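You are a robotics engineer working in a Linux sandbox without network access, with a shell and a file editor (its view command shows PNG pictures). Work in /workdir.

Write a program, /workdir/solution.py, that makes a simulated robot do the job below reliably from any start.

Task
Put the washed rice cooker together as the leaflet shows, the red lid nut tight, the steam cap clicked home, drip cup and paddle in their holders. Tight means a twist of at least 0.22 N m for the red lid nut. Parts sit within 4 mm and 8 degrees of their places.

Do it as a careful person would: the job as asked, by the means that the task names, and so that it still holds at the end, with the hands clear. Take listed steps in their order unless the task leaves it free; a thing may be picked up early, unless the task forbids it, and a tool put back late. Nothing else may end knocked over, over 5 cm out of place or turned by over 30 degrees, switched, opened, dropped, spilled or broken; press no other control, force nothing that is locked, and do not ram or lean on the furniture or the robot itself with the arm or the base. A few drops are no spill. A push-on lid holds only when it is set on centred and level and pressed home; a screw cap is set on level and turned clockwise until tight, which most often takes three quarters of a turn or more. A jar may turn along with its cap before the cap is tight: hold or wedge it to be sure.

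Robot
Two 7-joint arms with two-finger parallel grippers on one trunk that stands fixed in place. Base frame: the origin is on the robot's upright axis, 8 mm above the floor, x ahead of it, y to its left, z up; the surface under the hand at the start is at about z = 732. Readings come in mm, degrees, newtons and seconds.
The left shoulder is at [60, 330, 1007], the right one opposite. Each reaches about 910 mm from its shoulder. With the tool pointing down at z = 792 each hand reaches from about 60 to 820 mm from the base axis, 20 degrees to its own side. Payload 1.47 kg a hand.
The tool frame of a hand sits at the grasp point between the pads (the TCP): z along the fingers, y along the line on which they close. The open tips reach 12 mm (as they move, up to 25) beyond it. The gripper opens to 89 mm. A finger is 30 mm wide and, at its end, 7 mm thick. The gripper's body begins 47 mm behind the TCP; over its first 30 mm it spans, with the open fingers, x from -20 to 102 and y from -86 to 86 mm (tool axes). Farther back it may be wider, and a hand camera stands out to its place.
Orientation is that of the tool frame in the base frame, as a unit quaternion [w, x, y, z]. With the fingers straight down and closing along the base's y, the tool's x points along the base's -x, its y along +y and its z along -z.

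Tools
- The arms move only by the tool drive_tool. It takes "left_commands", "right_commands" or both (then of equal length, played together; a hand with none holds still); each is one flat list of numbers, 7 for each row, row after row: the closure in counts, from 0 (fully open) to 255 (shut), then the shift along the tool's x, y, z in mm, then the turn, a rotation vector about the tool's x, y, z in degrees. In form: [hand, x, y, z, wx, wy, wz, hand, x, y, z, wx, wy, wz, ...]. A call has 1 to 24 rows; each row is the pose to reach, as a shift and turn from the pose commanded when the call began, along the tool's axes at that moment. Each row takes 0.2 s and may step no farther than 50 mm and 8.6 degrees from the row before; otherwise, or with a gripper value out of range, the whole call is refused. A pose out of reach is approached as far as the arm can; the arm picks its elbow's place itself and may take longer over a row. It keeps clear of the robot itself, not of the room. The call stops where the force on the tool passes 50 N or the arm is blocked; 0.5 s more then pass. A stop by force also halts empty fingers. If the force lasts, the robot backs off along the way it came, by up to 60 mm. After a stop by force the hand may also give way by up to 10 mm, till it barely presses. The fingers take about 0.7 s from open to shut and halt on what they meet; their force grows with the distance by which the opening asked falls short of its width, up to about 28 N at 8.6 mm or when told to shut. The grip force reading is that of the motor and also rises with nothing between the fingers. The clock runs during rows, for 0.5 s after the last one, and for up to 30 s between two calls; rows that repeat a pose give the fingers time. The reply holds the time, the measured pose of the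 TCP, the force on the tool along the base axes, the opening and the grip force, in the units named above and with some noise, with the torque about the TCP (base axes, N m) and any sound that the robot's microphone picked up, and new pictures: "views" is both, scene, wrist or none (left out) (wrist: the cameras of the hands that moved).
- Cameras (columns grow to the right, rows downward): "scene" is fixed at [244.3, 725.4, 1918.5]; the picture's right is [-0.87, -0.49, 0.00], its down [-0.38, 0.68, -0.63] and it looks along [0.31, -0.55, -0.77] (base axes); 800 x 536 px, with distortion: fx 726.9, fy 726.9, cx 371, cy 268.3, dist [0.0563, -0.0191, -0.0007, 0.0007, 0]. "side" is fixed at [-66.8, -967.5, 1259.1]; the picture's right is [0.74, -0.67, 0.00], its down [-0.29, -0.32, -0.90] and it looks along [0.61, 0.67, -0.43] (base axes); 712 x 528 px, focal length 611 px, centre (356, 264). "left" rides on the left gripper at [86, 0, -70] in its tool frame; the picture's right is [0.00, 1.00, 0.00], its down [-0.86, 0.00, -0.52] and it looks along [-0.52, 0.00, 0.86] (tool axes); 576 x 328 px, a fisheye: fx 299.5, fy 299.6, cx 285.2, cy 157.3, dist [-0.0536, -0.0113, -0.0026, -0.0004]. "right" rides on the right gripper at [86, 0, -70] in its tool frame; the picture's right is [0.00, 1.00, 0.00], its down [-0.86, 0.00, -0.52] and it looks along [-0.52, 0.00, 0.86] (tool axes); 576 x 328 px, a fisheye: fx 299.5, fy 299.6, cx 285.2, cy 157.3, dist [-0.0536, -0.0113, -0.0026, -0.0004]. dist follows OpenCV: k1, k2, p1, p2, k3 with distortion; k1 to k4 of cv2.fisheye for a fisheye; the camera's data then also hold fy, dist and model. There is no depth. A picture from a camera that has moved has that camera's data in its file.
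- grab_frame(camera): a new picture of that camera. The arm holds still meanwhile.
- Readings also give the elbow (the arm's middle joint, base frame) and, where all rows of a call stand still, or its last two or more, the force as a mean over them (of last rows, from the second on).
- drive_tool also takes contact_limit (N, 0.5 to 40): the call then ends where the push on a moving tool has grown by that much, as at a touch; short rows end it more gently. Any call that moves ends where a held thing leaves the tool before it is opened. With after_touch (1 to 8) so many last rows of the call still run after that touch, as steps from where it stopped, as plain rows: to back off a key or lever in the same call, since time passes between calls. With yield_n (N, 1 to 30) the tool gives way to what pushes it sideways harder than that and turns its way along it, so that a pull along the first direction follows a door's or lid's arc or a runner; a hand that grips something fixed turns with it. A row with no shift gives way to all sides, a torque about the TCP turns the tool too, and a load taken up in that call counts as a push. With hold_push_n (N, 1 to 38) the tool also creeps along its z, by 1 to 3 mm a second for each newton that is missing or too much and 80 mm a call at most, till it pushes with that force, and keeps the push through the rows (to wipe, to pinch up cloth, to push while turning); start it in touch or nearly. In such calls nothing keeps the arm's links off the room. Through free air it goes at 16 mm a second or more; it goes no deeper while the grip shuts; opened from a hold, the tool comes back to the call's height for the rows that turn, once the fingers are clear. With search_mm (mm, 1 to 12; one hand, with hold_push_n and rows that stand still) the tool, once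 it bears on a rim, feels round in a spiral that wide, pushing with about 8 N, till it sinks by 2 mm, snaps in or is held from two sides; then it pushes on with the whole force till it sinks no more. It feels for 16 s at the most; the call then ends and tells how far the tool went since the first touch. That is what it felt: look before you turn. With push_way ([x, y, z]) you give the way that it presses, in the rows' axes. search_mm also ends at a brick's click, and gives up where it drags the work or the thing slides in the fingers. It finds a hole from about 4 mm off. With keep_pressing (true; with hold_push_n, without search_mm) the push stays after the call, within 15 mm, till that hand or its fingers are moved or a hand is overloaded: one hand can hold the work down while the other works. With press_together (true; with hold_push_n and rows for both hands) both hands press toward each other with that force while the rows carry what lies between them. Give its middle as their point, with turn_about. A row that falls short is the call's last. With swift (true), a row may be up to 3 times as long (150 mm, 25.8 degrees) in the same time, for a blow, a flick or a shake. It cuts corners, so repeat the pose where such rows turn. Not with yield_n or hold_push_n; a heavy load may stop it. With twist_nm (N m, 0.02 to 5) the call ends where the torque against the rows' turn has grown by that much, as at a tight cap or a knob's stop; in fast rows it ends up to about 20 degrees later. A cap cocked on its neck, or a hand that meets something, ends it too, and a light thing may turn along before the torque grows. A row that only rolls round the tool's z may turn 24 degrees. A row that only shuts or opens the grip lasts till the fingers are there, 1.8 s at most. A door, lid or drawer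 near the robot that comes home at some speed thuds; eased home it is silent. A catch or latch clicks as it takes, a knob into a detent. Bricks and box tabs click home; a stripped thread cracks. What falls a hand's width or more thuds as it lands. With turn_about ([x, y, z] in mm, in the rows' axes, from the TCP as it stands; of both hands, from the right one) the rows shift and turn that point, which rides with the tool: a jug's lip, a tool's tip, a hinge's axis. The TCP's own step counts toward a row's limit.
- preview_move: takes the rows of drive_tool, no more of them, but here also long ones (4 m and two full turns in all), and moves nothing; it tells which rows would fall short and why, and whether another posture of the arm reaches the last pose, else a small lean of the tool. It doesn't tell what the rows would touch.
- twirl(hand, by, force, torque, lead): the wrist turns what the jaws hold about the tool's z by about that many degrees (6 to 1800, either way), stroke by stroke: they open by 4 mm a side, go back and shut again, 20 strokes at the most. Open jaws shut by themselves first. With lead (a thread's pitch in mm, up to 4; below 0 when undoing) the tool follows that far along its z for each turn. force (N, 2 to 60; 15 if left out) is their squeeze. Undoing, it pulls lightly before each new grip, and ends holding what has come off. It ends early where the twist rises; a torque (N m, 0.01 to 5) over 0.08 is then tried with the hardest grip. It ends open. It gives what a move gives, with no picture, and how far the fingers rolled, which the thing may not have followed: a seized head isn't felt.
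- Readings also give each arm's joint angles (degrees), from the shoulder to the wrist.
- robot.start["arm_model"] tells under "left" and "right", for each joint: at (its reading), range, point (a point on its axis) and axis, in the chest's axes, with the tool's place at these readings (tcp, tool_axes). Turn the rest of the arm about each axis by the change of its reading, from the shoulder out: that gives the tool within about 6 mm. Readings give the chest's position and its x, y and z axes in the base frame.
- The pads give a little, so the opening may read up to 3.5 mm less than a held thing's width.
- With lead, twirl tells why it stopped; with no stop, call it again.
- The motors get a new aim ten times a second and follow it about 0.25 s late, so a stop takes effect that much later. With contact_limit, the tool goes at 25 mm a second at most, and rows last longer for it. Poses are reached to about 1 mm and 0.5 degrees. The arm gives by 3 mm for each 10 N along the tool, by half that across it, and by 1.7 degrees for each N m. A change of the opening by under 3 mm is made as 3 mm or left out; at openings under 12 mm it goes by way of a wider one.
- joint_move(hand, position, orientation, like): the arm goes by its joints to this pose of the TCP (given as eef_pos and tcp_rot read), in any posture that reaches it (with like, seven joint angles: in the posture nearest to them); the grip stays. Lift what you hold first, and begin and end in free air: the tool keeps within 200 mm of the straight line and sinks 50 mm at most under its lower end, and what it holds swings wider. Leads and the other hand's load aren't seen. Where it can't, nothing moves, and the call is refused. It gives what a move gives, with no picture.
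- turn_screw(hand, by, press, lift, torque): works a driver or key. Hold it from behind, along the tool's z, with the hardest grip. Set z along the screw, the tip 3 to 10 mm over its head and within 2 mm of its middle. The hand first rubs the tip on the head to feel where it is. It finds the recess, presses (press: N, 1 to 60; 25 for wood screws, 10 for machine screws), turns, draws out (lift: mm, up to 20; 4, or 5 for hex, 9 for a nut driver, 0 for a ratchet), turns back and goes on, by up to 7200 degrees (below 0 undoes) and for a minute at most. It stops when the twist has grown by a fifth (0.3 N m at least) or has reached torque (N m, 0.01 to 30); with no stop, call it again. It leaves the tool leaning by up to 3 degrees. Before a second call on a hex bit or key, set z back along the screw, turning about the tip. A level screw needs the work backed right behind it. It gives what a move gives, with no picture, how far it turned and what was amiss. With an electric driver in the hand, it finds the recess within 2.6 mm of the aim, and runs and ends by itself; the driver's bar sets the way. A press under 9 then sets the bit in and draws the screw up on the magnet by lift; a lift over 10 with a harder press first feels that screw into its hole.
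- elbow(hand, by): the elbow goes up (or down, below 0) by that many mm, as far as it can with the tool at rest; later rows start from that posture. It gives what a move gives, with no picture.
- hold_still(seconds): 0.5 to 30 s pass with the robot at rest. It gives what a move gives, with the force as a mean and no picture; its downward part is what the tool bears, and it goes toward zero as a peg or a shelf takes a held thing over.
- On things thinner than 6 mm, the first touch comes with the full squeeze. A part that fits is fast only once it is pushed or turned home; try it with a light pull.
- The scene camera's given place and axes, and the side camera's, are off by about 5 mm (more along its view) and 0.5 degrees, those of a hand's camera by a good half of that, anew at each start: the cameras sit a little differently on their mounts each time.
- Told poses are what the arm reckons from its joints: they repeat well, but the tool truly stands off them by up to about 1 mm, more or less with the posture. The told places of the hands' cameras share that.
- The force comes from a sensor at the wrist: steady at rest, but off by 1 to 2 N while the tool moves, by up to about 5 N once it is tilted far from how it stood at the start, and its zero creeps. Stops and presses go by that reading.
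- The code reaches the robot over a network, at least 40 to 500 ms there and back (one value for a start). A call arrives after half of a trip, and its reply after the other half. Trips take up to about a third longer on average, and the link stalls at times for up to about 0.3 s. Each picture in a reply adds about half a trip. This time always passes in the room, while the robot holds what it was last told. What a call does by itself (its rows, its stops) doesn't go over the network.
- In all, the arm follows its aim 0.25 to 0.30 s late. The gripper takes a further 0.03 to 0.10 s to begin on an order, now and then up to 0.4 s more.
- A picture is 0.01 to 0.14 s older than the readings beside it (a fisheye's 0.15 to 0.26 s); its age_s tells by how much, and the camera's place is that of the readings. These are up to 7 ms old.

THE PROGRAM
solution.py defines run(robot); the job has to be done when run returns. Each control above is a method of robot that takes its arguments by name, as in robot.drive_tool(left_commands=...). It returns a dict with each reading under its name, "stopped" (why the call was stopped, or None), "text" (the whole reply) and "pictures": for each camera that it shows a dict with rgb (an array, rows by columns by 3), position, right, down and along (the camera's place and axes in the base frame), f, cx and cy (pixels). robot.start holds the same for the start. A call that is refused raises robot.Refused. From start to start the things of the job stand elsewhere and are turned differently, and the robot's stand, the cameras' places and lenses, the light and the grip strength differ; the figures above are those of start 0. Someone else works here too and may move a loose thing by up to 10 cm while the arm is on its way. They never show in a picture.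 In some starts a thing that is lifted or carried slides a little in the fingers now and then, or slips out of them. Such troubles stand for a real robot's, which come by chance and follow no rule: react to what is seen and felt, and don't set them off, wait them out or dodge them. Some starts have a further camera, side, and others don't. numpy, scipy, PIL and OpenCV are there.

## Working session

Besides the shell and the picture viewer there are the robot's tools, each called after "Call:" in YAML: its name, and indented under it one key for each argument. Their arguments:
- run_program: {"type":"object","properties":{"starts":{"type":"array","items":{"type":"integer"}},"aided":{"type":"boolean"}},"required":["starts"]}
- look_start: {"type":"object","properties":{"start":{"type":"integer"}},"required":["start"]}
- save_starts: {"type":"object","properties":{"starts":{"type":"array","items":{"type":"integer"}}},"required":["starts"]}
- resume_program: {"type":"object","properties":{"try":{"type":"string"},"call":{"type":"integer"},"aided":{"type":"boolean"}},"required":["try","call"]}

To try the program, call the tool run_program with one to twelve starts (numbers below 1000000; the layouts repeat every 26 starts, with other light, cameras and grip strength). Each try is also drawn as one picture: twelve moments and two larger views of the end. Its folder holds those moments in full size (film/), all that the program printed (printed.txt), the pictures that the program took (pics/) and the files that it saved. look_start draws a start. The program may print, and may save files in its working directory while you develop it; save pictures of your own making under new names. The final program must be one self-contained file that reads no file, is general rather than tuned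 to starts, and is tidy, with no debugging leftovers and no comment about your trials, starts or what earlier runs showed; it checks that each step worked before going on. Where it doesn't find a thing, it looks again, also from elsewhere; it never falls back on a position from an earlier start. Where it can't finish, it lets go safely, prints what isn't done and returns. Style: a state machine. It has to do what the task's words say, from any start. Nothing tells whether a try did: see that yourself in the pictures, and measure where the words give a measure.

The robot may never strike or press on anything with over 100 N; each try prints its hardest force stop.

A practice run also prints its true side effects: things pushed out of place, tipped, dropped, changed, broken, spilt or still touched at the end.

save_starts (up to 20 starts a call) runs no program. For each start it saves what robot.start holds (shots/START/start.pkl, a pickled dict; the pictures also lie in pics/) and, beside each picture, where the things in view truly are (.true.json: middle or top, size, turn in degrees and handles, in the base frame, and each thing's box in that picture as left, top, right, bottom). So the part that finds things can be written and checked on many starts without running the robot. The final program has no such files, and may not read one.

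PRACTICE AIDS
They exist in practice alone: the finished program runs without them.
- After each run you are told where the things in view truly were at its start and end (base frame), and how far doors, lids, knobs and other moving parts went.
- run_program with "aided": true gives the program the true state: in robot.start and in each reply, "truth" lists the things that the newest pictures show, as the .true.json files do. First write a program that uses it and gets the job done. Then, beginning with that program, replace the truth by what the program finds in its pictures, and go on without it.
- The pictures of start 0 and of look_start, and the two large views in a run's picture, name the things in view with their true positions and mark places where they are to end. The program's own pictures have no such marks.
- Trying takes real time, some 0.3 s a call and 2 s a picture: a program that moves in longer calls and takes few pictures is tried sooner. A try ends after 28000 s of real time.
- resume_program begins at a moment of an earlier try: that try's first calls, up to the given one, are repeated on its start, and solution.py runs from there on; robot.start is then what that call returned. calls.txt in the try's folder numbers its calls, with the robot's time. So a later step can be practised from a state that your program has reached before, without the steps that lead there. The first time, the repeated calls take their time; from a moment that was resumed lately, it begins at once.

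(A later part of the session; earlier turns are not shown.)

```bash
cd /workdir; cat src/f_job.py
```

```text
# ---------------------------------------------------------------- the job

ATTEMPTS, MOST_MOVES = 8, 20
FAR, NEAR = 360, 230
PLAIN = .62
TIGHT = .31
PITCH = 1.25
STROKE = 240
NUT_OPENING = 55
OFF_CENTRE, PADDLE_OFF_CENTRE = 2.4, 3
PADDLE_PLAY, PADDLE_SNUG = 3.5, .17
OVERVIEW = {'left': [(140, 45), (140, 20), (400, 20), (400, 45)],
            'right': [(-180, 45), (-180, 20), (-480, 20), (-480, 45)]}
TABLE_TOUR = [(x, y) for y in (-660, -420, -180, 60, 300, 540) for x in (500, 800)]
PECKS = sorted(grid((3.9, 1.3), (3.9, 1.3), 0, 0, 0, 0), key=lambda peck: math.hypot(*peck))
TWISTS = [(0, 0, 0, 0, 0, angle) for angle in (.8, -.8, 1.6, -1.6)]
PROUD = {'nut': 4.5, 'cap': 1.5}
PRESS_TIPS = {lean: vec(-15 * (lean > 0), 0, tip_reach(0)) for lean in (0, 20, 35, 50)}
PROBE_TIPS = {lean: vec(-10, OPEN / 2 + 3.5, tip_reach(OPEN) - 5) for lean in (32, 45, 60)}
RECENTRE = {'gasket': 'insert', 'weight': 'lid', 'paddle': 'paddle', 'cup': 'lid'}


class Job:
    """The state machine. Each state is a method that returns the next state."""

    def __init__(self, robot):
        self.robot = robot
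        self.arms = {side: Arm(robot, side) for side in ('left', 'right')}
        self.arm = self.arms['left']
        self.world = World()
        self.planner = Planner(self.world, {side: arm.chain for side, arm in self.arms.items()})
        self.mounts = {}
        self.todo, self.done, self.on_block = list(ORDER), [], set(ON_BLOCK)
        self.moves, self.failures, self.failed_moves, self.doubt_cup = 0, 0, [], False
        self.move = self.held = self.goal = self.rounds = None

    def run(self):
        state = self.survey
        while state:
            try:
                state = state()
            except (Trouble, self.robot.Refused) as trouble:
                print('Trouble:', trouble)
                self.failures += 1
                state = self.recover if self.failures < ATTEMPTS + 3 else None
        if self.todo:
            print('Not done:', ', '.join(KIT[name].label for name in self.todo))

    @property
    def name(self):
        return self.todo[0]

    @property
    def part(self):
        return KIT[self.name]

    # ------------------------------------------------------------ states: finding things

    def survey(self):
        """Looks over the whole table with both hands."""
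        views = []
        for side, arm in self.arms.items():
            pictures = []
            for y, lean in OVERVIEW[side]:
                self.travel(arm, shifted(tool(0, lean), (500 + 4 * lean, y, 1080)))
                pictures.append((arm.picture(), arm.pose))
            self.mounts[side], share = camera_mount(pictures)
            if share < LIKELY:
                raise Trouble('the %s camera does not see its fingers' % side)
            views += [View(picture, hand, arm.width, self.mounts[side]) for picture, hand in pictures]
        self.world.take_stock(views)
        return self.look_again

    def look_again(self):
        """Takes closer looks for as long as something is missing."""
        for first in range(0, len(TABLE_TOUR), 2):
            if self.world.poses.keys() < KIT.keys():
                self.world.take_stock([view for place in TABLE_TOUR[first:first + 2]
                                       for view in self.looks_at(vec(*place, self.world.table), 2)])
        missing = [KIT[name].label for name in KIT if name not in self.world.poses]
        if missing:
            print('Not found:', ', '.join(missing))
            return self.finish
        self.planner.mark_table()
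        return self.plan

    def search(self):
        """Looks for a part that is not where it was: first round its last place, then all over the table."""
        world, name, part = self.world, self.name, self.part
        last = vec(*world.poses[name][:2, 3], world.table)
        world.let_fall(name)
        tour = sorted((vec(*place, world.table) for place in TABLE_TOUR), key=lambda place: norm(place - last))
        used, sightings = 2 * max(self.failures - 1, 0), []
        for place in [last] + tour:
            views = list(self.looks_at(place, 3, FAR, used))
            world.follow('body', self.done, views)
            world.follow('block', self.on_block, views)
            if self.stands_at(shifted(world.seat_of(name), PROUD.get(name, 0) * UP), place, views):
                return self.inspect if name in self.done else self.secure
            if name in ON_BLOCK and self.stands_at(world.poses['block'] @ part.on_block, place, views):
                self.on_block.add(name)
                return self.plan
            pose, merit = world.find_fallen(name, views, place, 230)
            if merit > LIKELY and part.rests:
                centre = part.centre(pose)
                pose, merit = world.find_fallen(name, list(self.looks_at(centre, 3, NEAR, used)), centre, 35)
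            sightings.append((pose, merit))
            if merit > SURE:
                break
        pose, merit = best_fit(sightings)
        if merit < LIKELY:
            print('Not found:', part.label)
            return self.finish
        world.poses[name], self.doubt_cup = world.surfaced(name, pose), name == 'cup'
        return self.plan

    # ------------------------------------------------------------ states: moving a part

    def plan(self):
        if not self.todo or self.moves >= MOST_MOVES:
            return self.finish
        self.moves += 1
        self.move = self.planner.next_move(self.name, self.world.seat_of(self.name), self.failed_moves)
        self.use(self.move.side)
        return self.approach

    def approach(self):
        """Hovers over the part and sees exactly where it is."""
        arm, pick = self.arm, self.move.pick
        hand = pick.pose @ self.move.grip.pose
        hovers = [shifted(hand, 45 * way_off(hand) - back * hand[:3, 2]) for back in (25, 0)]
        arm.fingers(OPEN)
        self.travel(arm, hovers[np.isinf(arm.chain.solve(hovers, pick.joints)[1]).argmin()], pick.joints)
        spread = IN_PLACE if self.name in (*self.on_block, *self.done) else ON_TABLE
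        view = self.look()
        pose, share = self.world.track(self.name, [view], pick.pose, spread, self.part.level(pick.pose))
        if self.world.certainty(self.name, [view], pose, share) < LIKELY:
            raise Trouble('the %s is not where it was' % self.part.label)
        self.world.poses[self.name] = pose
        return self.probe_cup if self.doubt_cup and self.move.kind == 'seat' and tilt_of(pose) < 10 else self.grasp

    def probe_cup(self):
        """The cup looks much the same on any narrow side, so after a fall a finger's corner feels for its mouth."""
        hand = self.point_at(47.5, OPEN, PROBE_TIPS, 13)
        self.arm.sink(hand, 3, 1.5)
        self.doubt_cup = (self.arm.pose - hand)[2, 3] > 3.5
        self.arm.glide(shifted(hand, 35 * UP), 10)
        return self.turn_cup if self.doubt_cup else self.plan

    def turn_cup(self):
        """Takes the cup's next narrow side for its mouth."""
        self.world.poses['cup'] = self.world.poses['cup'] @ CUP_TURNS[1]
        return self.retry(self.plan)

    def grasp(self):
        arm, grip, pose = self.arm, self.move.grip, self.world.poses[self.name]
        hand, hold = pose @ grip.pose, grip.hold
        up, feel = way_off(hand), hold.touch is not None and tilt_of(pose @ inv(hold.rest)) < 5
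        arm.fingers(grip.opening)
        arm.reach(shifted(hand, 32 * up), PAD)
        if arm.sink(shifted(hand, 3 * feel * up), 4, up=up):
            if (arm.pose - hand)[:3, 3] @ up > 3 + 3 * feel:
                raise Trouble('the fingers met something on their way to the %s' % self.part.label)
            arm.nudge(1.5 * up)
        elif not feel:
            arm.settle(hand, PAD)
        if feel:
            arm.sink(shifted(hand, -5 * UP), 3, 1)
            arm.nudge(hold.touch * UP)
        arm.fingers(0)
        if not (-4.5 < arm.width - hold.width < 3 if hold.seats else 5 < arm.width < grip.opening - 3):
            raise Trouble('the fingers did not close on the %s' % self.part.label)
        self.held = inv(arm.pose) @ pose
        for either in self.arms.values():
            either.heard = ''
        if self.name in self.done:
            return self.poise if self.name == 'paddle' else self.recentre
        return self.drag if self.move.kind == 'drag' else self.lift

    def drag(self):
        """Slides a part that can only be pinched along the table, to where it can be gripped."""
        self.arm.glide(self.hand_for(self.move.put.pose, 2), 4, 1.2, contact_limit=12)
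        self.world.poses[self.name] = self.arm.pose @ self.held
        self.let_go()
        return self.retry(self.search)

    def lift(self):
        """Raises the part; on the table, it is first drawn clear of anything that overhangs it or pokes through it."""
        arm, part, pose = self.arm, self.part, self.world.poses[self.name]
        up = way_off(arm.pose)
        slides = self.name == 'gasket' or tilt_of(pose @ inv(self.move.grip.hold.rest)) < 5
        if slides and self.name not in self.on_block and apply(pose, part.hull)[:, 2].min() < self.world.table + 6:
            aside = self.planner.way_up(self.name, pose @ part.slant, up)
            self.rock(shifted(pose @ part.slant, aside), 2)
        arm.nudge(50 * up, 4)
        self.check_hold()
        return self.carry

    def carry(self):
        part, move = self.part, self.move
        self.goal = move.put.pose
        self.rounds = [PECKS[:1], PECKS[:1] + TWISTS * bool(part.points_at) + PECKS[1:9], PECKS[:1] + PECKS[9:21]]
        self.travel(self.arm, self.hand_for(self.goal @ part.slant, move.hover), move.put.joints)
        self.check_hold()
        self.on_block.discard(self.name)
        return self.align if move.kind == 'seat' else self.set_down

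    def set_down(self):
        """Rests the part on the table."""
        arm, slant = self.arm, self.part.slant
        if not arm.sink(self.hand_for(self.goal @ slant, 4), 3):
            arm.sink(self.hand_for(self.goal, -30), 3, 1.5)
        if tilt_of(slant):
            self.rock(arm.pose @ self.held @ inv(slant), 1, contact_limit=5)
        self.check_hold()
        self.world.poses[self.name] = shifted(self.goal, (arm.pose @ self.held - self.goal)[:3, 3] * (1, 1, 0))
        self.let_go()
        if self.failures >= ATTEMPTS:
            return self.finish
        return self.plan if self.move.kind == 'relay' and self.move.grip.hold.cost < ASKEW else self.search

    def align(self):
        """Sees the part and its seat in one picture, and brings the part over the seat."""
        arm, part = self.arm, self.part
        for _ in range(4):
            view = self.look()
            self.check_hold()
            self.see_held(view)
            self.see_cooker([view], part.host)
            self.goal = self.world.nearest_seat(self.name) @ self.move.cant
            hover = self.hand_for(self.goal @ part.slant, np.clip(self.height(), part.entry + 14, part.entry + 30))
            if norm((hover - arm.pose)[:3, 3]) < 5 and norm(turn_of(inv(hover) @ arm.pose)) < 3:
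                break
            arm.glide(hover, 5, 2)
            arm.check_way()
        return self.lower

    def lower(self):
        """Lowers the part into its seat. Where it stays on the rim, looks anew and feels round a few times."""
        arm, entry, slant, proud = self.arm, self.part.entry, self.part.slant, PROUD.get(self.name, 0)
        above = entry + 4
        for peck in self.rounds.pop(0):
            goal = varied(self.goal, [peck])[0]
            arm.reach(self.hand_for(goal @ slant, above), self.held[:3, 3])
            landed = (tilt_of(slant) > 0 and not self.tip_in(goal)) or self.slide_in(goal)
            self.check_hold()
            if landed and self.height() < proud + self.tips_clear() + 3.5 + tilt_of(slant) / 2:
                return self.poise if self.name == 'paddle' else self.release
            if not landed:
                break
            if not tilt_of(slant):
                above = self.height() + 3
        self.rock(goal @ slant, max(entry + 14, above + 5))
        if not self.rounds:
            raise Trouble('the %s does not go into its seat' % self.part.label)
        return self.align

    def recentre(self):
        """Slides a part that has crept aside back to the middle of its seat."""
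        self.goal = self.world.centred(self.name)
        self.arm.reach(self.hand_for(self.goal, 0), self.held[:3, 3])
        return self.release

    def poise(self):
        """The paddle does not stand by itself, so it is turned until its blade touches both walls of its holder."""
        arm, seat = self.arm, self.world.nearest_seat('paddle')
        above = (arm.pose @ self.held - seat)[2, 3] + 1
        arm.nudge(1.5 * UP)
        arm.reach(self.hand_for(seat, above), PAD)
        idle = arm.torque[2]
        for angle in PADDLE_PLAY + np.arange(0, 3.5, .6):
            arm.reach(self.hand_for(seat @ spin(angle), above), PAD)
            if idle - arm.torque[2] > PADDLE_SNUG:
                break
        self.goal = seat @ spin(PADDLE_PLAY)
        return self.release

    def release(self):
        self.world.poses[self.name] = shifted(self.goal @ inv(self.move.cant), PROUD.get(self.name, 0) * UP)
        self.let_go()
        return self.inspect if self.name in self.done else self.check

    def check(self):
        """Sees whether the part sits where it should."""
        views = itertools.chain([self.look()], self.looks_at(self.part.centre(self.goal), 2, NEAR))
        if not any(self.see_cooker([view], self.name) for view in views):
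            raise Trouble('the %s is not in its seat' % self.part.label)
        return self.secure

    def secure(self):
        return {'nut': self.take_nut, 'cap': self.press_cap}.get(self.name, self.advance)

    def advance(self):
        print('The %s is in place.' % self.part.label)
        self.done.append(self.todo.pop(0))
        self.moves, self.failures, self.failed_moves = 0, 0, []
        if self.done[-1] in RECENTRE:
            self.todo.insert(0, RECENTRE[self.done[-1]])
            return self.inspect
        return self.plan

    def inspect(self):
        """Sees whether a part with play has stayed near enough to the middle of its seat."""
        poses, name = self.world.poses, self.name
        if name == 'paddle':
            views, allowed = self.looks_at(apply(poses[name], 70 * UP), 3, 280), PADDLE_OFF_CENTRE
        else:
            views, allowed = self.looks_at(KIT['body'].centre(poses['body']), 1, 310), OFF_CENTRE
        if not self.see_cooker(list(views), name) and self.failures < 2:
            raise Trouble('the %s has left its seat' % self.part.label)
        off = apply(self.world.centred(name) - poses[name], self.part.hull[:, 2].max() / 2 * UP)
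        if norm(off[:2]) > allowed and self.failures < 3:
            self.failures += 1
        else:
            self.todo.pop(0)
            self.failures = 0
        return self.plan

    # ------------------------------------------------------------ states: nut and cap

    def take_nut(self):
        """Sets the nearer hand round the nut. It comes in leaning, which needs less reach than upright."""
        nut = self.world.poses['nut'][:3, 3]
        self.use(min(self.arms, key=lambda side: norm(nut - self.arms[side].chain.shoulder)))
        arm = self.arm
        arm.fingers(NUT_OPENING)
        self.travel(arm, self.at_nut(nut + 35 * UP, 12))
        arm.reach(self.at_nut(nut + 26 * UP, 8), PAD)
        if arm.sink(self.at_nut(nut, 8), 4):
            raise Trouble('the fingers met something on their way to the nut')
        arm.glide(self.at_nut(nut, 0))
        return self.run_down

    def run_down(self):
        """Turns the nut in long strokes until it meets resistance."""
        for _ in range(10):
            self.regrip_nut(STROKE / 2)
            if not self.arm.screw(STROKE, 10, PITCH, twist_nm=.15):
                return self.tighten
        raise Trouble('the nut does not take')

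    def tighten(self):
        """Turns the nut in small steps until the wrist reads enough torque."""
        arm = self.arm
        idle = self.regrip_nut(0)
        for _ in range(40):
            arm.screw(2, 10, PITCH)
            if arm.torque[2] - idle > TIGHT:
                return self.leave_nut
        return self.retry(self.run_down)

    def leave_nut(self):
        arm, poses = self.arm, self.world.poses
        arm.fingers(NUT_OPENING)
        nut = vec(*arm.aim[:2, 3], self.world.seat_of('nut')[2, 3])
        arm.screw(turn_of(inv(arm.aim) @ self.at_nut(nut, 0))[2], 23)
        arm.glide(self.at_nut(nut + 30 * UP, 10), 10)
        arm.glide(self.at_nut(nut + 60 * UP, 25))
        poses['nut'] = frame(nut)
        view = self.look()
        self.see_cooker([view], 'lid')
        self.see_cooker([view], 'nut')
        return self.advance

    def press_cap(self):
        """Presses the cap with the shut fingertips, ever harder, until it is heard to snap."""
        hand = self.point_at(26, 0, PRESS_TIPS, 6)
        arm, idle = self.arm, self.arm.force
        arm.sink(shifted(hand, -10 * UP), 4, 2)
        for _ in range(18):
            load = arm.force - idle
            if self.snapped() or load[2] > 42 or not arm.nudge(load * (.5, .5, 0) - 3.5 * UP):
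                break
        arm.glide(shifted(hand, 35 * UP), 10)
        if not self.snapped():
            raise Trouble('the steam cap did not click')
        self.world.poses['cap'] = self.world.seat_of('cap')
        return self.advance

    # ------------------------------------------------------------ states: trouble and end

    def recover(self):
        """Frees the hand after trouble, and goes on to look for the part."""
        arm = self.arm
        self.failed_moves += [self.move] * bool(self.move)
        if self.held is not None:
            self.world.poses[self.name] = arm.pose @ self.held
            if arm.width > 3:
                return self.put_aside
        self.held = None
        if arm.closure == 255:
            arm.fingers(max(self.move.grip.opening, arm.width + 10))
        arm.nudge(45 * UP, 10)
        if not self.todo or self.failures >= ATTEMPTS:
            return self.finish
        return self.survey if self.planner.area is None else self.search

    def put_aside(self):
        """Takes the part to a free spot; if that has failed already, sets it down on what is under it."""
        if self.move.kind == 'aside':
            pose = self.world.poses[self.name] @ inv(self.part.slant)
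            self.goal = shifted(pose, (self.world.table - apply(pose, self.part.hull)[:, 2].min()) * UP)
            return self.set_down
        self.move = self.planner.way_out(self.name, self.move)
        self.arm.nudge(10 * UP, 5)
        return self.carry

    def finish(self):
        for arm in self.arms.values():
            self.park(arm)

    # ------------------------------------------------------------ helpers

    def retry(self, state):
        self.failures += 1
        return state if self.failures < ATTEMPTS else self.recover

    def travel(self, arm, goal, seed=None):
        """Takes the arm to goal. A load is ferried gently, unless the wrist would pass through its straight posture."""
        joints, strain = arm.chain.solve([goal], seed)
        if not np.isfinite(strain[0]):
            raise Trouble('a pose is out of the %s arm\'s reach' % arm.side)
        load = (self.name, self.held) if self.held is not None and arm is self.arm else None
        gentle = bool(load) and min(arm.joints[5], joints[0, 5]) > STRAIGHT_WRIST
        for start, end in self.planner.route(arm, goal, joints[0], load, gentle):
            if not gentle:
                arm.swing(*end)
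            elif unit((start[0] - end[0])[:3, 3])[2] > .7:
                arm.ferry(start, end, contact_limit=8)
            else:
                arm.ferry(start, end)

    def park(self, arm):
        outward = np.sign(arm.chain.shoulder[1])
        goal = shifted(tool(20 * outward, 20), (400, 460 * outward, 1080))
        if norm((goal - arm.pose)[:3, 3]) > 10:
            self.travel(arm, goal)

    def use(self, side):
        """Makes this the working arm, with the other one out of its way."""
        for arm in self.arms.values():
            if arm.side != side:
                self.park(arm)
        self.arm = self.arms[side]

    def look(self):
        return View(self.arm.picture(), self.arm.pose, self.arm.width, self.mounts[self.arm.side])

    def looks_at(self, place, count, distance=FAR, used=0):
        """Yields up to count views of the place from above, each from elsewhere."""
        for side, pose, joints in self.planner.viewpoints(place, distance, self.todo[:1], used)[:count]:
            self.use(side)
            self.travel(self.arm, pose, joints)
            self.arm.fingers(OPEN)
            yield self.look()

    def sight(self, name, pose, views, least):
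        """How surely the views show a thing about at pose; where that is more than least, notes its place."""
        world = self.world
        if not views:
            return 0
        if name == 'paddle':
            pose, share = world.hunt(name, views, varied(pose, grid(0, 0, 0, 0, (8, 2), 0)), LEANING, frame(), 5)
        else:
            pose, share = world.track(name, views, pose, ON_TABLE if name == 'insert' else IN_PLACE)
        if name == 'pin' and not world.fills(name, views, pose):  # the red ring round its hole looks alike
            return 0
        if name == self.name and not self.part.rests and world.is_cocked(name, views, pose, share):
            return 0
        certainty = world.certainty(name, views, pose, share)
        if certainty > least:
            world.poses[name] = pose
        return certainty

    def stands_at(self, pose, place, views):
        """Whether the views of a place plainly show the part at a pose near it."""
        return norm((pose[:3, 3] - place)[:2]) < 200 and self.sight(self.name, pose, views, PLAIN) > PLAIN

    def see_cooker(self, views, name):
        """Places the cooker as the views see it, then one of its parts on it; tells whether that part was seen."""
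        poses = self.world.poses
        before = poses['body']
        hidden = sum(map(len, self.world.shown('body', before, views))) < 23
        body = 0 if hidden else self.sight('body', before, views, SURE)
        self.world.move(self.done, poses['body'] @ inv(before))
        part = body if name == 'body' else self.sight(name, poses[name], views, SURE)
        if not hidden and max(body, part) < .15:
            raise Trouble('the %s is not where it should be' % KIT[name].label)
        return part > SURE

    def see_held(self, view):
        """Sees how the part sits in the fingers; it may have slid down, drooped or swivelled."""
        world, prior = self.world, view.hand @ self.held
        pose, share = world.track(self.name, [view], prior, IN_HAND, inv(self.held) @ frame(PAD))
        pivot = inv(prior) @ frame(apply(view.hand, PAD), (0, 0, bearing(view.hand[:3, 1]) - 90))
        droop = abs(self.held[1, 3]) > 30 and (18, 6)
        for doubtful, middle, spans in ((.8, -9, (0, 0, (6, 4), droop, 0, 0)),
                                        (.5, 14, (not droop and (10, 10), 0, (28, 14), droop, (24, 12), 0))):
            if share < doubtful:
                guesses = varied(shifted(prior, middle * UP), grid(*spans), pivot)
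                slid, better = world.hunt(self.name, [view], guesses, SLID, pivot, 14)
                pose, share = (slid, better) if better > share + .2 else (pose, share)
        if share < LIKELY:
            raise Trouble('the %s does not sit in the fingers as it should' % self.part.label)
        self.held, world.poses[self.name] = inv(view.hand) @ pose, pose

    def point_at(self, height, opening, tips, above):
        """Brings one of the tips to that much above a height on the part's axis; gives the hand's pose down there."""
        place = apply(self.world.poses[self.name], height * UP)
        side, hand, tip = self.planner.poke(self.name, place, self.arm.side, opening, tips)
        self.use(side)
        self.arm.fingers(opening)
        self.travel(self.arm, shifted(hand, 35 * UP))
        self.arm.reach(shifted(hand, above * UP), tip)
        return hand

    def snapped(self):
        return any('snap' in arm.heard for arm in self.arms.values())

    def hand_for(self, pose, above):
        return shifted(pose, above * UP) @ inv(self.held)

    def height(self):
        """How far the held part is above its goal."""
        return (self.arm.pose @ self.held - self.goal)[2, 3]

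    def check_hold(self):
        if self.arm.width < 3:
            raise Trouble('the %s slipped out of the fingers' % self.part.label)

    def let_go(self):
        self.arm.fingers(self.move.grip.opening)
        self.held = None
        self.arm.nudge(48 * way_off(self.arm.pose), 10)

    def rock(self, pose, above, **options):
        """Eases the part to that much above pose, its low edge on a straight line; tells whether it got there."""
        hull = self.part.hull
        edge = apply(self.held, hull[apply(self.part.slant, hull)[:, 2].argmin()])
        return self.arm.glide(self.hand_for(pose, above), 5, 1.2, edge, **options)

    def tip_in(self, goal):
        """Dips the low edge of a slanted part into its seat and levels it on the way down; tells whether it got in."""
        arm, part = self.arm, self.part
        return not arm.sink(self.hand_for(goal @ part.slant, part.entry - 4), 3, 2) \
            and self.rock(goal, part.entry - 40, contact_limit=6)

    def slide_in(self, goal):
        """Feels the part straight down towards goal; tells whether it got as far as it can go."""
        arm, entry, proud = self.arm, self.part.entry, PROUD.get(self.name, 0)
        if self.tips_clear():
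            arm.sink(self.hand_for(goal, self.tips_clear() + 1.5), 3, 1.5)
            return True
        landed = any(arm.sink(self.hand_for(goal, depth), 3, stride) for depth, stride in
                     ((entry - 4, 2), (proud + 3, 4), (proud - 12, 1.2)) if depth < self.height())
        if proud + 2 < self.height() < entry - 2.5:
            arm.sink(self.hand_for(goal, proud - 1), 7, 1.5)
        return landed

    def tips_clear(self):
        """How high the gasket has to stay for the fingertips under its flange to keep off the pot's rim."""
        tips = apply(inv(self.held), [(x, 0, tip_reach(self.arm.width)) for x in (-15, 15)])
        return max(self.part.entry - tips[:, 2].min(), 2) if self.name == 'gasket' else 0

    def at_nut(self, foot, lean):
        """The hand's pose with its pads beside a nut that stands at foot."""
        hand = shifted(tool(bearing(foot - self.arm.chain.shoulder), lean), foot + 14 * UP)
        return hand @ frame(-PAD)

    def regrip_nut(self, back):
        """Opens, unwinds the wrist by whole flats to about back and shuts; gives the open hand's torque reading."""
        arm = self.arm
        arm.fingers(NUT_OPENING)
        arm.screw(-60 * round((arm.chain.roll_sense * arm.joints[6] + back) / 60), 23)
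        place = (*self.world.poses['body'][:2, 3], self.world.seat_of('nut')[2, 3] + 30)
        arm.reach(shifted(tool(bearing(arm.pose[:3, 0]), 0), place), PAD)
        idle = arm.torque[2]
        arm.fingers(0)
        if abs(arm.width - KIT['nut'].holds[0].width) > 5:
            raise Trouble('the fingers did not close on the nut')
        return idle


def run(robot):
    Job(robot).run()
```

```bash
cd /workdir; cat src/c_vision.py
```

```text
# ---------------------------------------------------------------- seeing

TABLE_ABOUT = 732
LIKELY, SURE = .42, .52
FLAT_TOPS = ('block', 'lid')
ON_TABLE = (3, 3, .7, 0, 0, 3)
IN_PLACE = (1.5, 1.5, .7, 0, 0, 1)
IN_HAND = (2, .5, 2, 1.5, 3, 1.5)
LEANING = (1.5, 1.5, .7, 0, 3, 1)
SLID = (3, .5, 4, 3, 3, 1.5)
SEARCHED = (9, 9, 1, 0, 0, 9)
PROPPED = (9, 9, 12, 9, 9, 9)
COCKED = (2, 2, 3, 3, 3, 1)
STRAIGHT_CUP = Box((-24.2, 24.2), (-10.2, 10.2), (1, 47), 3.3, ways=(2,))
STEEP = [spin(turn) @ tipped(tilt, 0, 0) for tilt in (48, 72) for turn in range(0, 360, 20)]


class View:
    """A picture from a hand's fisheye camera, with maps of its edges and colours."""

    def __init__(self, picture, hand, opening, mount):
        told = frame(picture['position'], turn_of(np.transpose([picture[k] for k in ('right', 'down', 'along')])))
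        self.pose, self.hand = told @ mount, hand
        self.focal, self.centre = vec(picture['f'], picture['fy']), vec(picture['cx'], picture['cy'])
        self.bend = np.r_[picture['dist'][::-1], 1]
        rgb = picture['rgb'].astype(np.float32)
        self.light = cv2.GaussianBlur((rgb / 255) ** 2.2, (0, 0), .6)
        self.log = np.log(cv2.GaussianBlur(rgb, (0, 0), .9) + 12)
        gx, gy = (cv2.Sobel(self.log, cv2.CV_32F, *way, scale=1 / 8) for way in ((1, 0), (0, 1)))
        xx, yy, xy = (gx * gx).mean(2), (gy * gy).mean(2), (gx * gy).mean(2)
        self.grain = cv2.GaussianBlur(np.dstack([xx - yy, 2 * xy]) / (xx + yy + .035 ** 2)[..., None], (0, 0), .8)
        rows, columns = np.indices(rgb.shape[:2])
        self.clear = (np.hypot(columns - self.centre[0], rows - self.centre[1]) < .98 * self.focal[0]).astype(np.uint8)
        self.clear[:3] = self.clear[-14:] = self.clear[:, :3] = self.clear[:, -3:] = 0
        for box in finger_boxes(opening) if opening is not None else ():
            self.blot(self.clear, apply(hand, box.outline()))
        warmth = cv2.blur(self.log @ WARMER, (5, 5))
        self.bare = np.clip(1.9 - warmth + np.percentile(warmth[self.clear > 0], 25), .25, 1)

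    def project(self, points):
        local = (points - self.pose[:3, 3]) @ self.pose[:3, :3]
        r = np.hypot(local[..., 0], local[..., 1]) + 1e-9
        angle = np.minimum(np.arctan2(r, local[..., 2]), 1.35)
        return local[..., :2] * (angle * np.polyval(self.bend, angle ** 2) / r)[..., None] * self.focal + self.centre

    def blot(self, mask, points, value=0):
        cv2.fillConvexPoly(mask, cv2.convexHull(self.project(points).round().astype(np.int32)), value)

    def overlooks(self, places, steepness=.68):
        """Whether the camera looks down on each place steeply enough."""
        return unit(self.pose[:3, 3] - places)[..., 2] > steepness

    def faces(self, place):
        return unit(place - self.pose[:3, 3]) @ self.pose[:3, 2] > .35

    def shows(self, place):
        return self.overlooks(place, .45) and self.lookup(self.clear, self.project(place))

    def lookup(self, image, pixels):
        index = np.clip(pixels + .5, 0, vec(*image.shape[1::-1]) - 1).astype(np.int32)
        return image[index[..., 1], index[..., 0]]

    def trace(self, poses, edges):
        """Pixels and normals in the picture of edges placed at each of the poses."""
        turn = poses[:, :3, :3].transpose(0, 2, 1)
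        points = edges[:, :3] @ turn + poses[:, None, :3, 3]
        pixels = self.project(points)
        return pixels, unit(self.project(points + .2 * edges[:, 3:] @ turn) - pixels)[..., ::-1] * (-1, 1)

    def snap(self, pixels, normals, reach):
        """How far along each normal the nearest strong edge lies; nan where there is none."""
        steps = np.arange(-reach - 1, reach + 1.1, .5)
        line = pixels[:, None] + normals[:, None] * steps[:, None]
        along = normals[:, None, ::-1] * (-1, 1)
        profile = sum(cv2.remap(self.light, (line + k * along).astype(np.float32), None, cv2.INTER_CUBIC)
                      for k in (-1.2, 0, 1.2)).clip(0) / 3
        slope = norm(profile[:, 2:] - profile[:, :-2])
        shade = np.log(profile ** (1 / 2.2) + .08)
        contrast = norm(shade[:, 4:] - shade[:, :-4])
        before, here, after = slope[:, :-2], slope[:, 1:-1], slope[:, 2:]
        free = self.lookup(self.clear, line) > 0
        peak = (here >= before) & (here > after) & (contrast > .07) & free[:, 4:] & free[:, :-4]
        merit = peak * np.sqrt(contrast) * np.exp(-.8 * (steps[2:-2] / reach) ** 2)
        offset = steps[2:-2] + .25 * (before - after) / np.minimum(before - 2 * here + after, -1e-9)
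        best = np.arange(len(pixels)), merit.argmax(1)
        return np.where(peak[best], offset[best], np.nan)


class Patch:
    """A view's pixels round a centre, and how far each of them has the colours of a part."""

    def __init__(self, view, part, centre):
        width = 2 * part.radius + 26
        size = int(min(width / .7, 220))
        self.view, self.part = view, part
        self.zoom = size * norm(centre - view.pose[:3, 3]) / (view.focal[0] * width)
        self.offset = size / 2 - self.zoom * view.project(centre)
        mask, log = (cv2.warpAffine(image, np.c_[self.zoom * np.eye(2), self.offset], (size, size))
                     for image in (view.clear, view.log))
        self.mask = mask > 0
        self.ends = np.cumsum([len(solid.outline()) for solid in part.solids])[:-1]
        self.colours = []
        for blob in part.blobs if self.mask.any() else ():
            values = log[self.mask] @ blob.colour
            ground, peak = np.percentile(values, (35, 96))
            self.colours.append(np.clip((values - ground) / max(peak - ground, 1.1) * 4 - 1.8, 0, 1))

    def overlap(self, pose):
        """How many pixels lie both in the part's silhouette and its colours, and how many in either or are hidden."""
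        corners = self.view.project(apply(pose, self.part.hull)) * self.zoom + self.offset
        outlines = [cv2.convexHull(points) for points in np.split(corners.round().astype(np.int32), self.ends)]
        counts = np.zeros(2)
        for blob, colour in zip(self.part.blobs, self.colours):
            shape = np.zeros(self.mask.shape, np.uint8)
            for outline in outlines[blob.first:]:
                cv2.fillConvexPoly(shape, outline, 1)
            seen = shape[self.mask]
            counts += colour @ seen * vec(1, -1) + (0, colour.sum() + .6 * seen.sum() + .4 * shape.sum())
        return counts


def resemblance(patches, pose):
    both, either = sum(patch.overlap(pose) for patch in patches)
    return both / (either + 1)


def climb(patches, pose, steps):
    """Shifts and turns a part by the steps (6 sizes, base axes) for as long as its silhouettes fit better."""
    best, steps = resemblance(patches, pose), np.diag(steps)[np.flatnonzero(steps)]
    for _ in range(6):
        before = best
        for step in np.r_[steps, -steps]:
            trial = varied(pose, [step], patches[0].part.level(pose))[0]
            pose, best = best_fit([(pose, best), (trial, resemblance(patches, trial))])
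        if best == before:
            break
    return pose, best


def agreement(views, edges, poses):
    """For each pose, how well the edges (one array for each view) lie on edges of the pictures."""
    total, seen = np.zeros(len(poses)), np.zeros(len(poses))
    for view, lines in zip(views, edges):
        pixels, normals = view.trace(poses, lines)
        grain, clear = view.lookup(view.grain, pixels), view.lookup(view.clear, pixels)
        x, y = normals[..., 0], normals[..., 1]
        total += (clear * (grain[..., 0] * (x * x - y * y) + grain[..., 1] * 2 * x * y)).sum(1)
        seen += clear.sum(1)
    return total / np.maximum(seen, .6 * max(map(len, edges)) + 1)


def varied(pose, changes, pivot=frame()):
    """The pose shifted and turned by each row (x, y, z, turn about x, y, z) of changes, in its frame pivot."""
    changes = np.array(changes, float)
    steps = np.tile(np.eye(4), (len(changes), 1, 1))
    steps[:, :3, :3], steps[:, :3, 3] = rotation(changes[:, 3:]), changes[:, :3]
    return pose @ pivot @ steps @ inv(pivot)


def grid(*spans):
    """All combinations of values; each span is (limit, step), or 0 for a value that stays 0."""
    return list(itertools.product(*(np.arange(-span[0], span[0] + 1e-6, span[1]) if span else [0] for span in spans)))


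def sweep(views, edges, pose, changes, pivot=frame()):
    poses = varied(pose, changes, pivot)
    scores = [agreement(views, edges, some) for some in np.array_split(poses, 1 + len(poses) // 2000)]
    return poses[np.concatenate(scores).argmax()]


def fit(views, edges, guess, spread, prior=None, pivot=frame(), reaches=(4, 3, 2, 2)):
    """Refines a pose on the pictures' edges, with spread (6 sigmas) round prior. Gives it and its share of hits."""
    pose, prior = guess, guess if prior is None else prior
    stiffness = 1 / np.square(np.maximum(spread, 1e-3))
    for reach in reaches:
        probes = varied(pose, np.r_[np.zeros((1, 6)), .01 * np.eye(6)], pivot)
        slopes, offsets = [], []
        for view, lines in zip(views, edges):
            pixels, normals = view.trace(probes, lines)
            clear = view.lookup(view.clear, pixels[0]) > 0
            if clear.any():
                slopes.append(((pixels[1:] - pixels[0]) * normals[0]).sum(2).T[clear] / .01)
                offsets.append(view.snap(pixels[0, clear], normals[0, clear], reach))
        if not offsets:
            return guess, 0
        slopes, offsets = np.vstack(slopes), np.nan_to_num(np.concatenate(offsets), nan=1e3)
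        away, step = inv(prior @ pivot) @ pose @ pivot, np.zeros(6)
        for scale in np.geomspace(reach, reach / 2.2, 6):
            weights = 1 / (1 + ((offsets - slopes @ step) / scale) ** 2) ** 2
            step = np.linalg.solve(slopes.T @ (slopes * weights[:, None]) + np.diag(stiffness),
                                   slopes.T @ (weights * offsets) - stiffness * np.r_[away[:3, 3], turn_of(away)])
        pose = varied(pose, [step], pivot)[0]
    return pose, (abs(offsets - slopes @ step) < 1).sum() / max(len(offsets), .35 * max(map(len, edges)), 10)


def best_fit(fits):
    return max(fits, key=lambda found: found[1])


def camera_mount(pictures):
    """How the camera really sits against its told place, from (picture, hand pose) pairs with open fingers."""
    views = [View(picture, hand, None, frame()) for picture, hand in pictures]
    for view in views:
        view.pose = inv(view.hand) @ view.pose
    edges = [np.vstack([line.edges() for line in OPEN_FINGERS])] * len(views)
    guesses = varied(frame(), grid((15, .75), (15, .75), (18, 2), 0, 0, 0))
    seen, share = best_fit(fit(views, edges, guess, (5, 5, 5, .3, .3, .3), frame(), frame(CAMERA_AT))
                           for guess in guesses[np.argsort(-agreement(views, edges, guesses))[:4]])
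    return inv(views[0].pose) @ inv(seen) @ views[0].pose, share


class World:
    """Where the table and the things are believed to be."""

    def __init__(self):
        self.table = TABLE_ABOUT
        self.poses = {}

    def gap(self, points, skip=(), extra=None):
        """Distance of each point from the nearest thing."""
        gap = np.full(points.shape[:-1], 150.0)
        for name, pose in {**self.poses, **(extra or {})}.items():
            near = norm(points - pose[:3, 3]) < 260
            if name not in skip and near.any():
                local = apply(inv(pose), points[near])
                gap[near] = np.min([gap[near]] + [solid.distance(local) for solid in KIT[name].solids], 0)
        return gap

    def edges(self, name, pose, views):
        """For each view, those of the thing's marks that nothing hides."""
        return [self.visible(name, pose, view.pose[:3, 3]) for view in views]

    def shown(self, name, pose, views):
        """For each view, those of the thing's marks that are in its picture."""
        return [lines[view.lookup(view.clear, view.project(apply(pose, lines[:, :3]))) > 0]
                for view, lines in zip(views, self.edges(name, pose, views))]

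    def certainty(self, name, views, pose, share):
        """How sure a fit is: its hits count as far as the pictures' edges also run the way of the marks."""
        return math.sqrt(1.2 * share * max(agreement(views, self.shown(name, pose, views), pose[None])[0], 0))

    def visible(self, name, pose, eye):
        marks = [*KIT[name].marks, *KIT[name].underside * (tilt_of(pose) > 30)]
        lines = np.vstack([mark.edges(apply(inv(pose), eye)) for mark in marks])
        return lines[self.in_sight(apply(pose, lines[:, :3]), eye, extra={name: pose})]

    def in_sight(self, points, eye, skip=(), extra=None):
        rays = points[..., None, :] + unit(eye - points)[..., None, :] * np.linspace(2.5, 6, 70).cumsum()[:, None]
        return self.gap(rays, skip, extra).min(-1) > -.3

    def track(self, name, views, prior, spread, pivot=frame()):
        """Fits a thing that is expected near prior; a fit farther off wins only where it is clearly better."""
        edges = self.edges(name, prior, views)
        near, share = fit(views, edges, prior, spread, prior, pivot)
        loosest = np.argsort(spread[:3])[1:]
        guess = sweep(views, edges, prior, grid(*(i in loosest and (3 * spread[i], .7) for i in range(6))), pivot)
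        far, better = fit(views, self.edges(name, guess, views), guess, spread, prior, pivot)
        return (far, better) if better > share + .08 else (near, share)

    def hunt(self, name, views, guesses, spread, pivot, reach):
        """The best fit of a thing that may be up to reach pixels off any of the guesses."""
        reaches = np.geomspace(reach, 2, 5).round()
        rough = [(*fit(views, self.edges(name, guess, views), guess, spread, guess, pivot, reaches), guess)
                 for guess in guesses]
        return best_fit(fit(views, self.edges(name, pose, views), pose, spread, guess, pivot)
                        for pose, _, guess in sorted(rough, key=lambda found: -found[1])[:6])

    def follow(self, name, riders, views):
        """Finds a thing in the views again if it was shoved aside, and moves its riders along with it."""
        old = self.poses[name]
        views = [view for view in views if view.shows(KIT[name].centre(old))]
        if len(views) < 2:
            return
        pose, share = self.track(name, views, old, ON_TABLE)
        if share < .6:
            edges = [lines[::1 + len(lines) // 50] for lines in self.edges(name, old, views[:1])]
            guess = sweep(views[:1], edges, old, grid((105, 3), (105, 3), 0, 0, 0, (44, 4)))
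            pose, share = self.hunt(name, views, varied(guess, grid(0, 0, 0, 0, 0, (40, 8))), SEARCHED, frame(), 8)
        if share > .6:
            self.move([name, *riders], pose @ inv(old))

    def move(self, names, change):
        self.poses.update({name: change @ self.poses[name] for name in names})

    def let_fall(self, name):
        """Takes a lost part to be over whatever is under its last place, as high as it could stick up."""
        part, place = KIT[name], self.poses[name][:2, 3]
        for height in range(250, 0, -10):
            self.poses[name] = frame((*place, self.table + height)) @ part.attitudes()[0]
            if self.leeway(apply(self.poses[name], part.hull), name).min() < part.radius / 2:
                break

    def places(self, around=(680, -70), reach=(350, 750), height=0):
        return vec(*around[:2], self.table + height) + grid((reach[0], 7), (reach[1], 7), 0)

    def uncovered(self, view, name, plain=(), margin=0):
        """The view without the pixels that show known things, but for this one and the flat tops of the plain ones."""
        mask, rest = np.ones_like(view.clear), copy.copy(view)
        for other in KIT:
            if other != name and other in self.poses and view.faces(self.poses[other][:3, 3]):
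                for i, solid in enumerate(KIT[other].solids):
                    view.blot(mask, apply(self.poses[other], solid.outline()), int(other in plain and i < 2))
        rest.clear = view.clear * cv2.erode(mask, np.ones((2 * margin + 1,) * 2))
        return rest

    def likeness(self, name, views, centres, on_table, spokes):
        """For each centre, how well the colours along the spokes round it suit the thing."""
        total, seen, blobs = np.zeros(len(centres)), np.zeros(len(centres)), KIT[name].blobs
        for view in views:
            near = view.overlooks(centres, .68 if on_table else .45)
            for blob in blobs:
                inner, outer = (view.project(centres[near, None] + r * spokes) for r in (blob.inner, blob.outer))
                clear, image = view.lookup(view.clear, inner) * view.lookup(view.clear, outer), view.log @ blob.colour
                excess = np.clip(view.lookup(image, inner) - view.lookup(image, outer), -.5 * on_table, 1)
                total[near] += (clear * excess * (view.lookup(view.bare, outer) if on_table else 1)).sum(1)
                seen[near] += clear.sum(1)
        return total / np.maximum(seen, (10 if on_table else 20) * len(blobs))

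    def candidates(self, name, views, centres, on_table, lean=frame()):
        """The few centres, clear of the other things, at which the colours best suit the thing at this lean."""
        spokes, found = apply(lean, Ring(1, 0).edges()[:, :3]), []
        scores = self.likeness(name, views, centres, on_table, spokes)
        for _ in range(40):
            if scores.max(initial=0) < .27 or len(found) == 5:
                break
            centre, score = centres[scores.argmax()], scores.max()
            scores[norm(centres - centre) < 25] = 0
            low = vec(*centre[:2], min(centre[2], self.table + 20)) if on_table else centre
            if self.gap(low + .8 * KIT[name].blobs[0].inner * spokes, (name,)).min() > 0:
                found.append((centre, score))
        return found

    def find(self, name, views, places, leeway=1):
        """The pose in which the thing stands upright at one of the places, and how sure that is."""
        part, fits = KIT[name], [(None, 0)]
        middle, spread = frame(part.middle * UP), (9, 9, leeway, 0, 0, 9)
        circular = isinstance(part.marks[0], Ring)
        outline = part.marks[0].edges() if circular else World().visible(name, frame(), 1e4 * UP)
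        span = (min(.6 * (part.blobs[0].outer - part.blobs[0].inner), 27.5), 2.5)
        changes = grid(span, span, leeway > 4 and (leeway, 4), 0, 0, not circular and (180, 6))
        bare = [self.uncovered(view, name) for view in views]
        for centre, score in self.candidates(name, bare, places + part.middle * UP, True):
            if math.sqrt(score) < best_fit(fits)[1]:
                break
            near = [view for view in views if view.overlooks(centre)]
            pose = sweep(near, [outline] * len(near), frame(centre) @ inv(middle), changes)
            pose, _ = fit(near, [outline] * len(near), pose, spread)
            guesses = [self.aligned(name, near, pose)] if circular else [pose, pose @ spin(90)]
            pose, share = self.hunt(name, near, guesses, spread, middle, 4)
            fits.append((pose, share * math.sqrt(score)))
        return best_fit(fits)

    def aligned(self, name, views, pose):
        """A thing with a round outline at pose, turned about its axis so that its other marks fit as well."""
        part = KIT[name]
        if part.turns == ROUND or not isinstance(part.marks[0], Ring):
            return pose
        marks = np.vstack([mark.edges(1e4 * UP) for mark in part.marks[1:]])
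        return sweep(views, [marks] * len(views), pose, grid(0, 0, 0, 0, 0, (180, 1)))

    def find_fallen(self, name, views, around, reach):
        """The pose of a part that lies near around in any way, and how sure that is."""
        part = KIT[name]
        step = 7 + part.blobs[0].inner / 20
        centres = vec(*around[:2], self.table + 108) + grid((reach, step), (reach, step), (102, step))
        centres = centres[self.leeway(centres, name) < part.radius]
        if part.rests:
            pose, merit = self.find_tumbled(name, views, centres)
            if name == 'cup' and merit > 0 and abs(pose[2, 1]) > .9:
                above = [view for view in views if view.shows(part.centre(pose))]
                pose = max(pose @ CUP_TURNS, key=lambda turned: self.flare(above, turned))
            return pose, merit
        fits = [self.find(name, views, self.places(around, (reach, reach)))]
        for leans in ([frame()], STEEP):
            if best_fit(fits)[1] < .7:
                pose, merit = self.find_propped(name, views, centres, step, leans)
                fits.append((pose, merit - .1))
                centres = centres[self.gap(centres, (name,)) < part.radius / 2]
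        return best_fit(fits)

    def leeway(self, points, name):
        """Distance of each point from the table or the nearest thing but this one."""
        return np.minimum(self.gap(points, (name,)), points[..., 2] - self.table)

    def surfaced(self, name, pose):
        """The pose, raised by as much as the part would stick into the table."""
        return shifted(pose, max(self.table - apply(pose, KIT[name].hull)[:, 2].min(), 0) * UP)

    def unsettled(self, name, pose):
        """How far a part at pose would float above what is under it, or sink into it."""
        return abs(self.leeway(apply(pose, KIT[name].hull), name).min())

    def find_tumbled(self, name, views, centres):
        """The pose of a small part near one of the centres, by its silhouettes and edges, and how sure that is."""
        part, fits = KIT[name], [(None, 0)]
        views = [self.uncovered(view, name, FLAT_TOPS * (name != 'cup'), 3) for view in views]  # all three are pale
        for centre, _ in self.candidates(name, views, centres, False):
            near = [view for view in views if view.shows(centre) and self.in_sight(centre, view.pose[:3, 3], (name,))]
            patches = [Patch(view, part, centre) for view in near]
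            rough = [climb(patches, shifted(pose, centre - part.centre(pose)), (3, 3, 3, 0, 0, 0))
                     for pose in part.attitudes() * (len(near) > 1)]
            for pose, _ in sorted(rough, key=lambda found: -found[1])[:10]:
                for steps in ((1.5, 1.5, 1.5, 0, 0, 6), (1.5, 1.5, 1.5, 6, 6, 6)):
                    pose, _ = climb(patches, pose, steps)
                    edges = self.edges(name, pose, near)
                    pose, _ = fit(near, edges, pose, 2 * vec(*steps), pivot=part.level(pose), reaches=(5, 4, 3, 2, 2))
                    merit = math.sqrt(resemblance(patches, pose) * max(agreement(near, edges, pose[None])[0], 0) * 1.6)
                    fits.append((pose, merit - self.doubt(name, pose, tilted=steps[3] > 0)))
        return best_fit(fits)

    def doubt(self, name, pose, tilted):
        """How much speaks against a small part lying so: it floats or sinks, or is tilted with nothing to lean on."""
        unpropped = self.gap(apply(pose, KIT[name].hull), (name,)).min() - KIT[name].radius / 5
        return np.clip(.015 * (self.unsettled(name, pose) - 2), 0, .15) + tilted * np.clip(.03 * unpropped, .07, .25)

    def fills(self, name, views, pose):
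        """Whether a part's silhouettes at pose have its colours."""
        part = KIT[name]
        return resemblance([Patch(self.uncovered(view, name, FLAT_TOPS, 3), part, part.centre(pose))
                            for view in views], pose) > LIKELY

    def is_cocked(self, name, views, pose, share):
        """Whether a wide part with this share of hits fits clearly better when it is allowed to tilt."""
        tilted, better = fit(views, self.edges(name, pose, views), pose, COCKED, pivot=KIT[name].level(pose))
        return tilt_of(tilted) > 1.4 and better > share + .1

    def flare(self, views, pose):
        """How far the outline of a cup that lies flat widens towards the end that is its mouth at pose."""
        total = 0
        for view in views:
            for side in np.split(STRAIGHT_CUP.edges(apply(inv(pose), view.pose[:3, 3])), 2):
                (pixels,), (normals,) = view.trace(pose[None], side)
                outward = np.sign(normals[0] @ (pixels[0] - view.project(KIT['cup'].centre(pose))))
                offsets = outward * view.snap(pixels, normals, 4)
                total += np.median(np.nan_to_num(offsets[::-1] - offsets)[:len(side) // 3])
        return total

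    def find_propped(self, name, views, centres, step, leans):
        """The pose of a large round part that lies on or against others at about one of the leans, and its merit."""
        part, fits = KIT[name], [(None, 0)]
        middle, span = frame(part.middle * UP), (1.6 * step, .4 * step)
        attitudes = [spin(turn) @ tipped(tilt, part.middle, 0) for tilt in (-35, -10, 22) for turn in range(0, 360, 24)]
        rough = [(shifted(lean, centre), score) for lean in leans
                 for centre, score in self.candidates(name, views, centres, False, lean)]
        over_seat = part.centre(self.seat_of(name)) + step * UP
        hunch = [(frame(over_seat), 1)] if sum(bool(view.shows(over_seat)) for view in views) > 1 else []
        for about, score in sorted(rough, key=lambda found: -found[1])[:3] + hunch:
            near, guesses = [view for view in views if view.overlooks(about[:3, 3], .45)], []
            edges = [part.marks[0].edges()] * len(near)
            for pose in about @ attitudes:
                pose = sweep(near, edges, pose, grid(span, span, span, 0, 0, 0))
                guesses.append(fit(near, edges, pose, PROPPED, pivot=middle, reaches=(8, 5, 3, 2)))
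            guesses.sort(key=lambda found: -found[1])
            pose, share = self.hunt(name, near, [self.aligned(name, near, pose) for pose, _ in guesses[:8]],
                                    PROPPED, middle, 4)
            if self.unsettled(name, pose) < 9 and self.gap(apply(pose, [part.hull.mean(0)]), (name,))[0] > 0:
                details = [lines[abs(norm(lines[:, :2]) - part.marks[0].radius) > 3]
                           for lines in self.shown(name, pose, near)]  # the outlines of these parts are much alike
                _, detail = fit(near, details, pose, np.zeros(6), reaches=(2,))
                fits.append((pose, math.sqrt(share * detail * min(1, 2 * score))))
        return best_fit(fits)

    def find_block(self, views):
        """The block hardly stands out from the table, so it is found from the red pin in it."""
        home = KIT['pin'].on_block
        pin, _ = self.find('pin', views, self.places(height=home[2, 3]))
        if pin is None:
            return None, 0
        near = [view for view in views if view.overlooks(pin[:3, 3])]
        outline = [KIT['block'].marks[0].edges()] * len(near)
        pose = sweep(near, outline, pin @ inv(home), grid((12, 2), (12, 2), 0, 0, 0, (180, 2)), home)
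        return fit(near, outline, pose, (9, 9, 1, 0, 0, 9))

    def set_block(self, pose, names):
        self.poses['block'] = pose
        self.poses.update({name: pose @ KIT[name].on_block for name in names})

    def take_stock(self, views):
        """Looks for the things that are not known yet; the first of them also gives the table's height."""
        for name in SEARCH_ORDER:
            if name not in self.poses:
                pose, merit = self.find_block(views) if name == 'block' else \
                    self.find(name, views, self.places(), leeway=3 if self.poses else 24)
                if merit > SURE:
                    self.poses[name] = pose
                    self.table = np.median([self.poses[known][2, 3] for known in SEARCH_ORDER if known in self.poses])
                    if name == 'block':
                        self.set_block(pose, ON_BLOCK)
        for name in self.poses.keys() & SEARCH_ORDER:
            self.poses[name][2, 3] = self.table

    def seat_of(self, name):
        """Where the part belongs. Parts with play in their host are drawn towards the body's axis."""
        part, body = KIT[name], self.poses['body']
        seat = self.poses[part.host] @ part.seat
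        if part.host in ('pot', 'gasket'):
            seat[:2, 3] = (seat[:2, 3] + body[:2, 3]) / 2
        if name == 'insert':
            return shifted(seat, -body[:3, :3] @ POT_CREEP)
        if part.points_at:
            return frame(seat[:3, 3], (0, 0, bearing(apply(body, part.points_at) - seat[:3, 3])))
        return seat

    def nearest_seat(self, name):
        """Of the ways in which the part fits its seat, the one that takes the least turning."""
        part, pose, seat = KIT[name], self.poses[name], self.seat_of(name)
        if part.turns == ROUND:
            return frame(seat[:3, 3], (0, 0, bearing(pose[:3, 0])))
        return min((seat @ spin(turn) for turn in part.turns), key=lambda turned: norm(turn_of(inv(pose) @ turned)))

    def centred(self, name):
        """The middle of the play that a seated part has."""
        pose = self.poses[name]
        if KIT[name].host == 'body':
            return self.nearest_seat(name)
        middle = self.seat_of(name) if name == 'insert' else self.poses['body']
        return shifted(pose, (middle - pose)[:3, 3] * (1, 1, 0))
```

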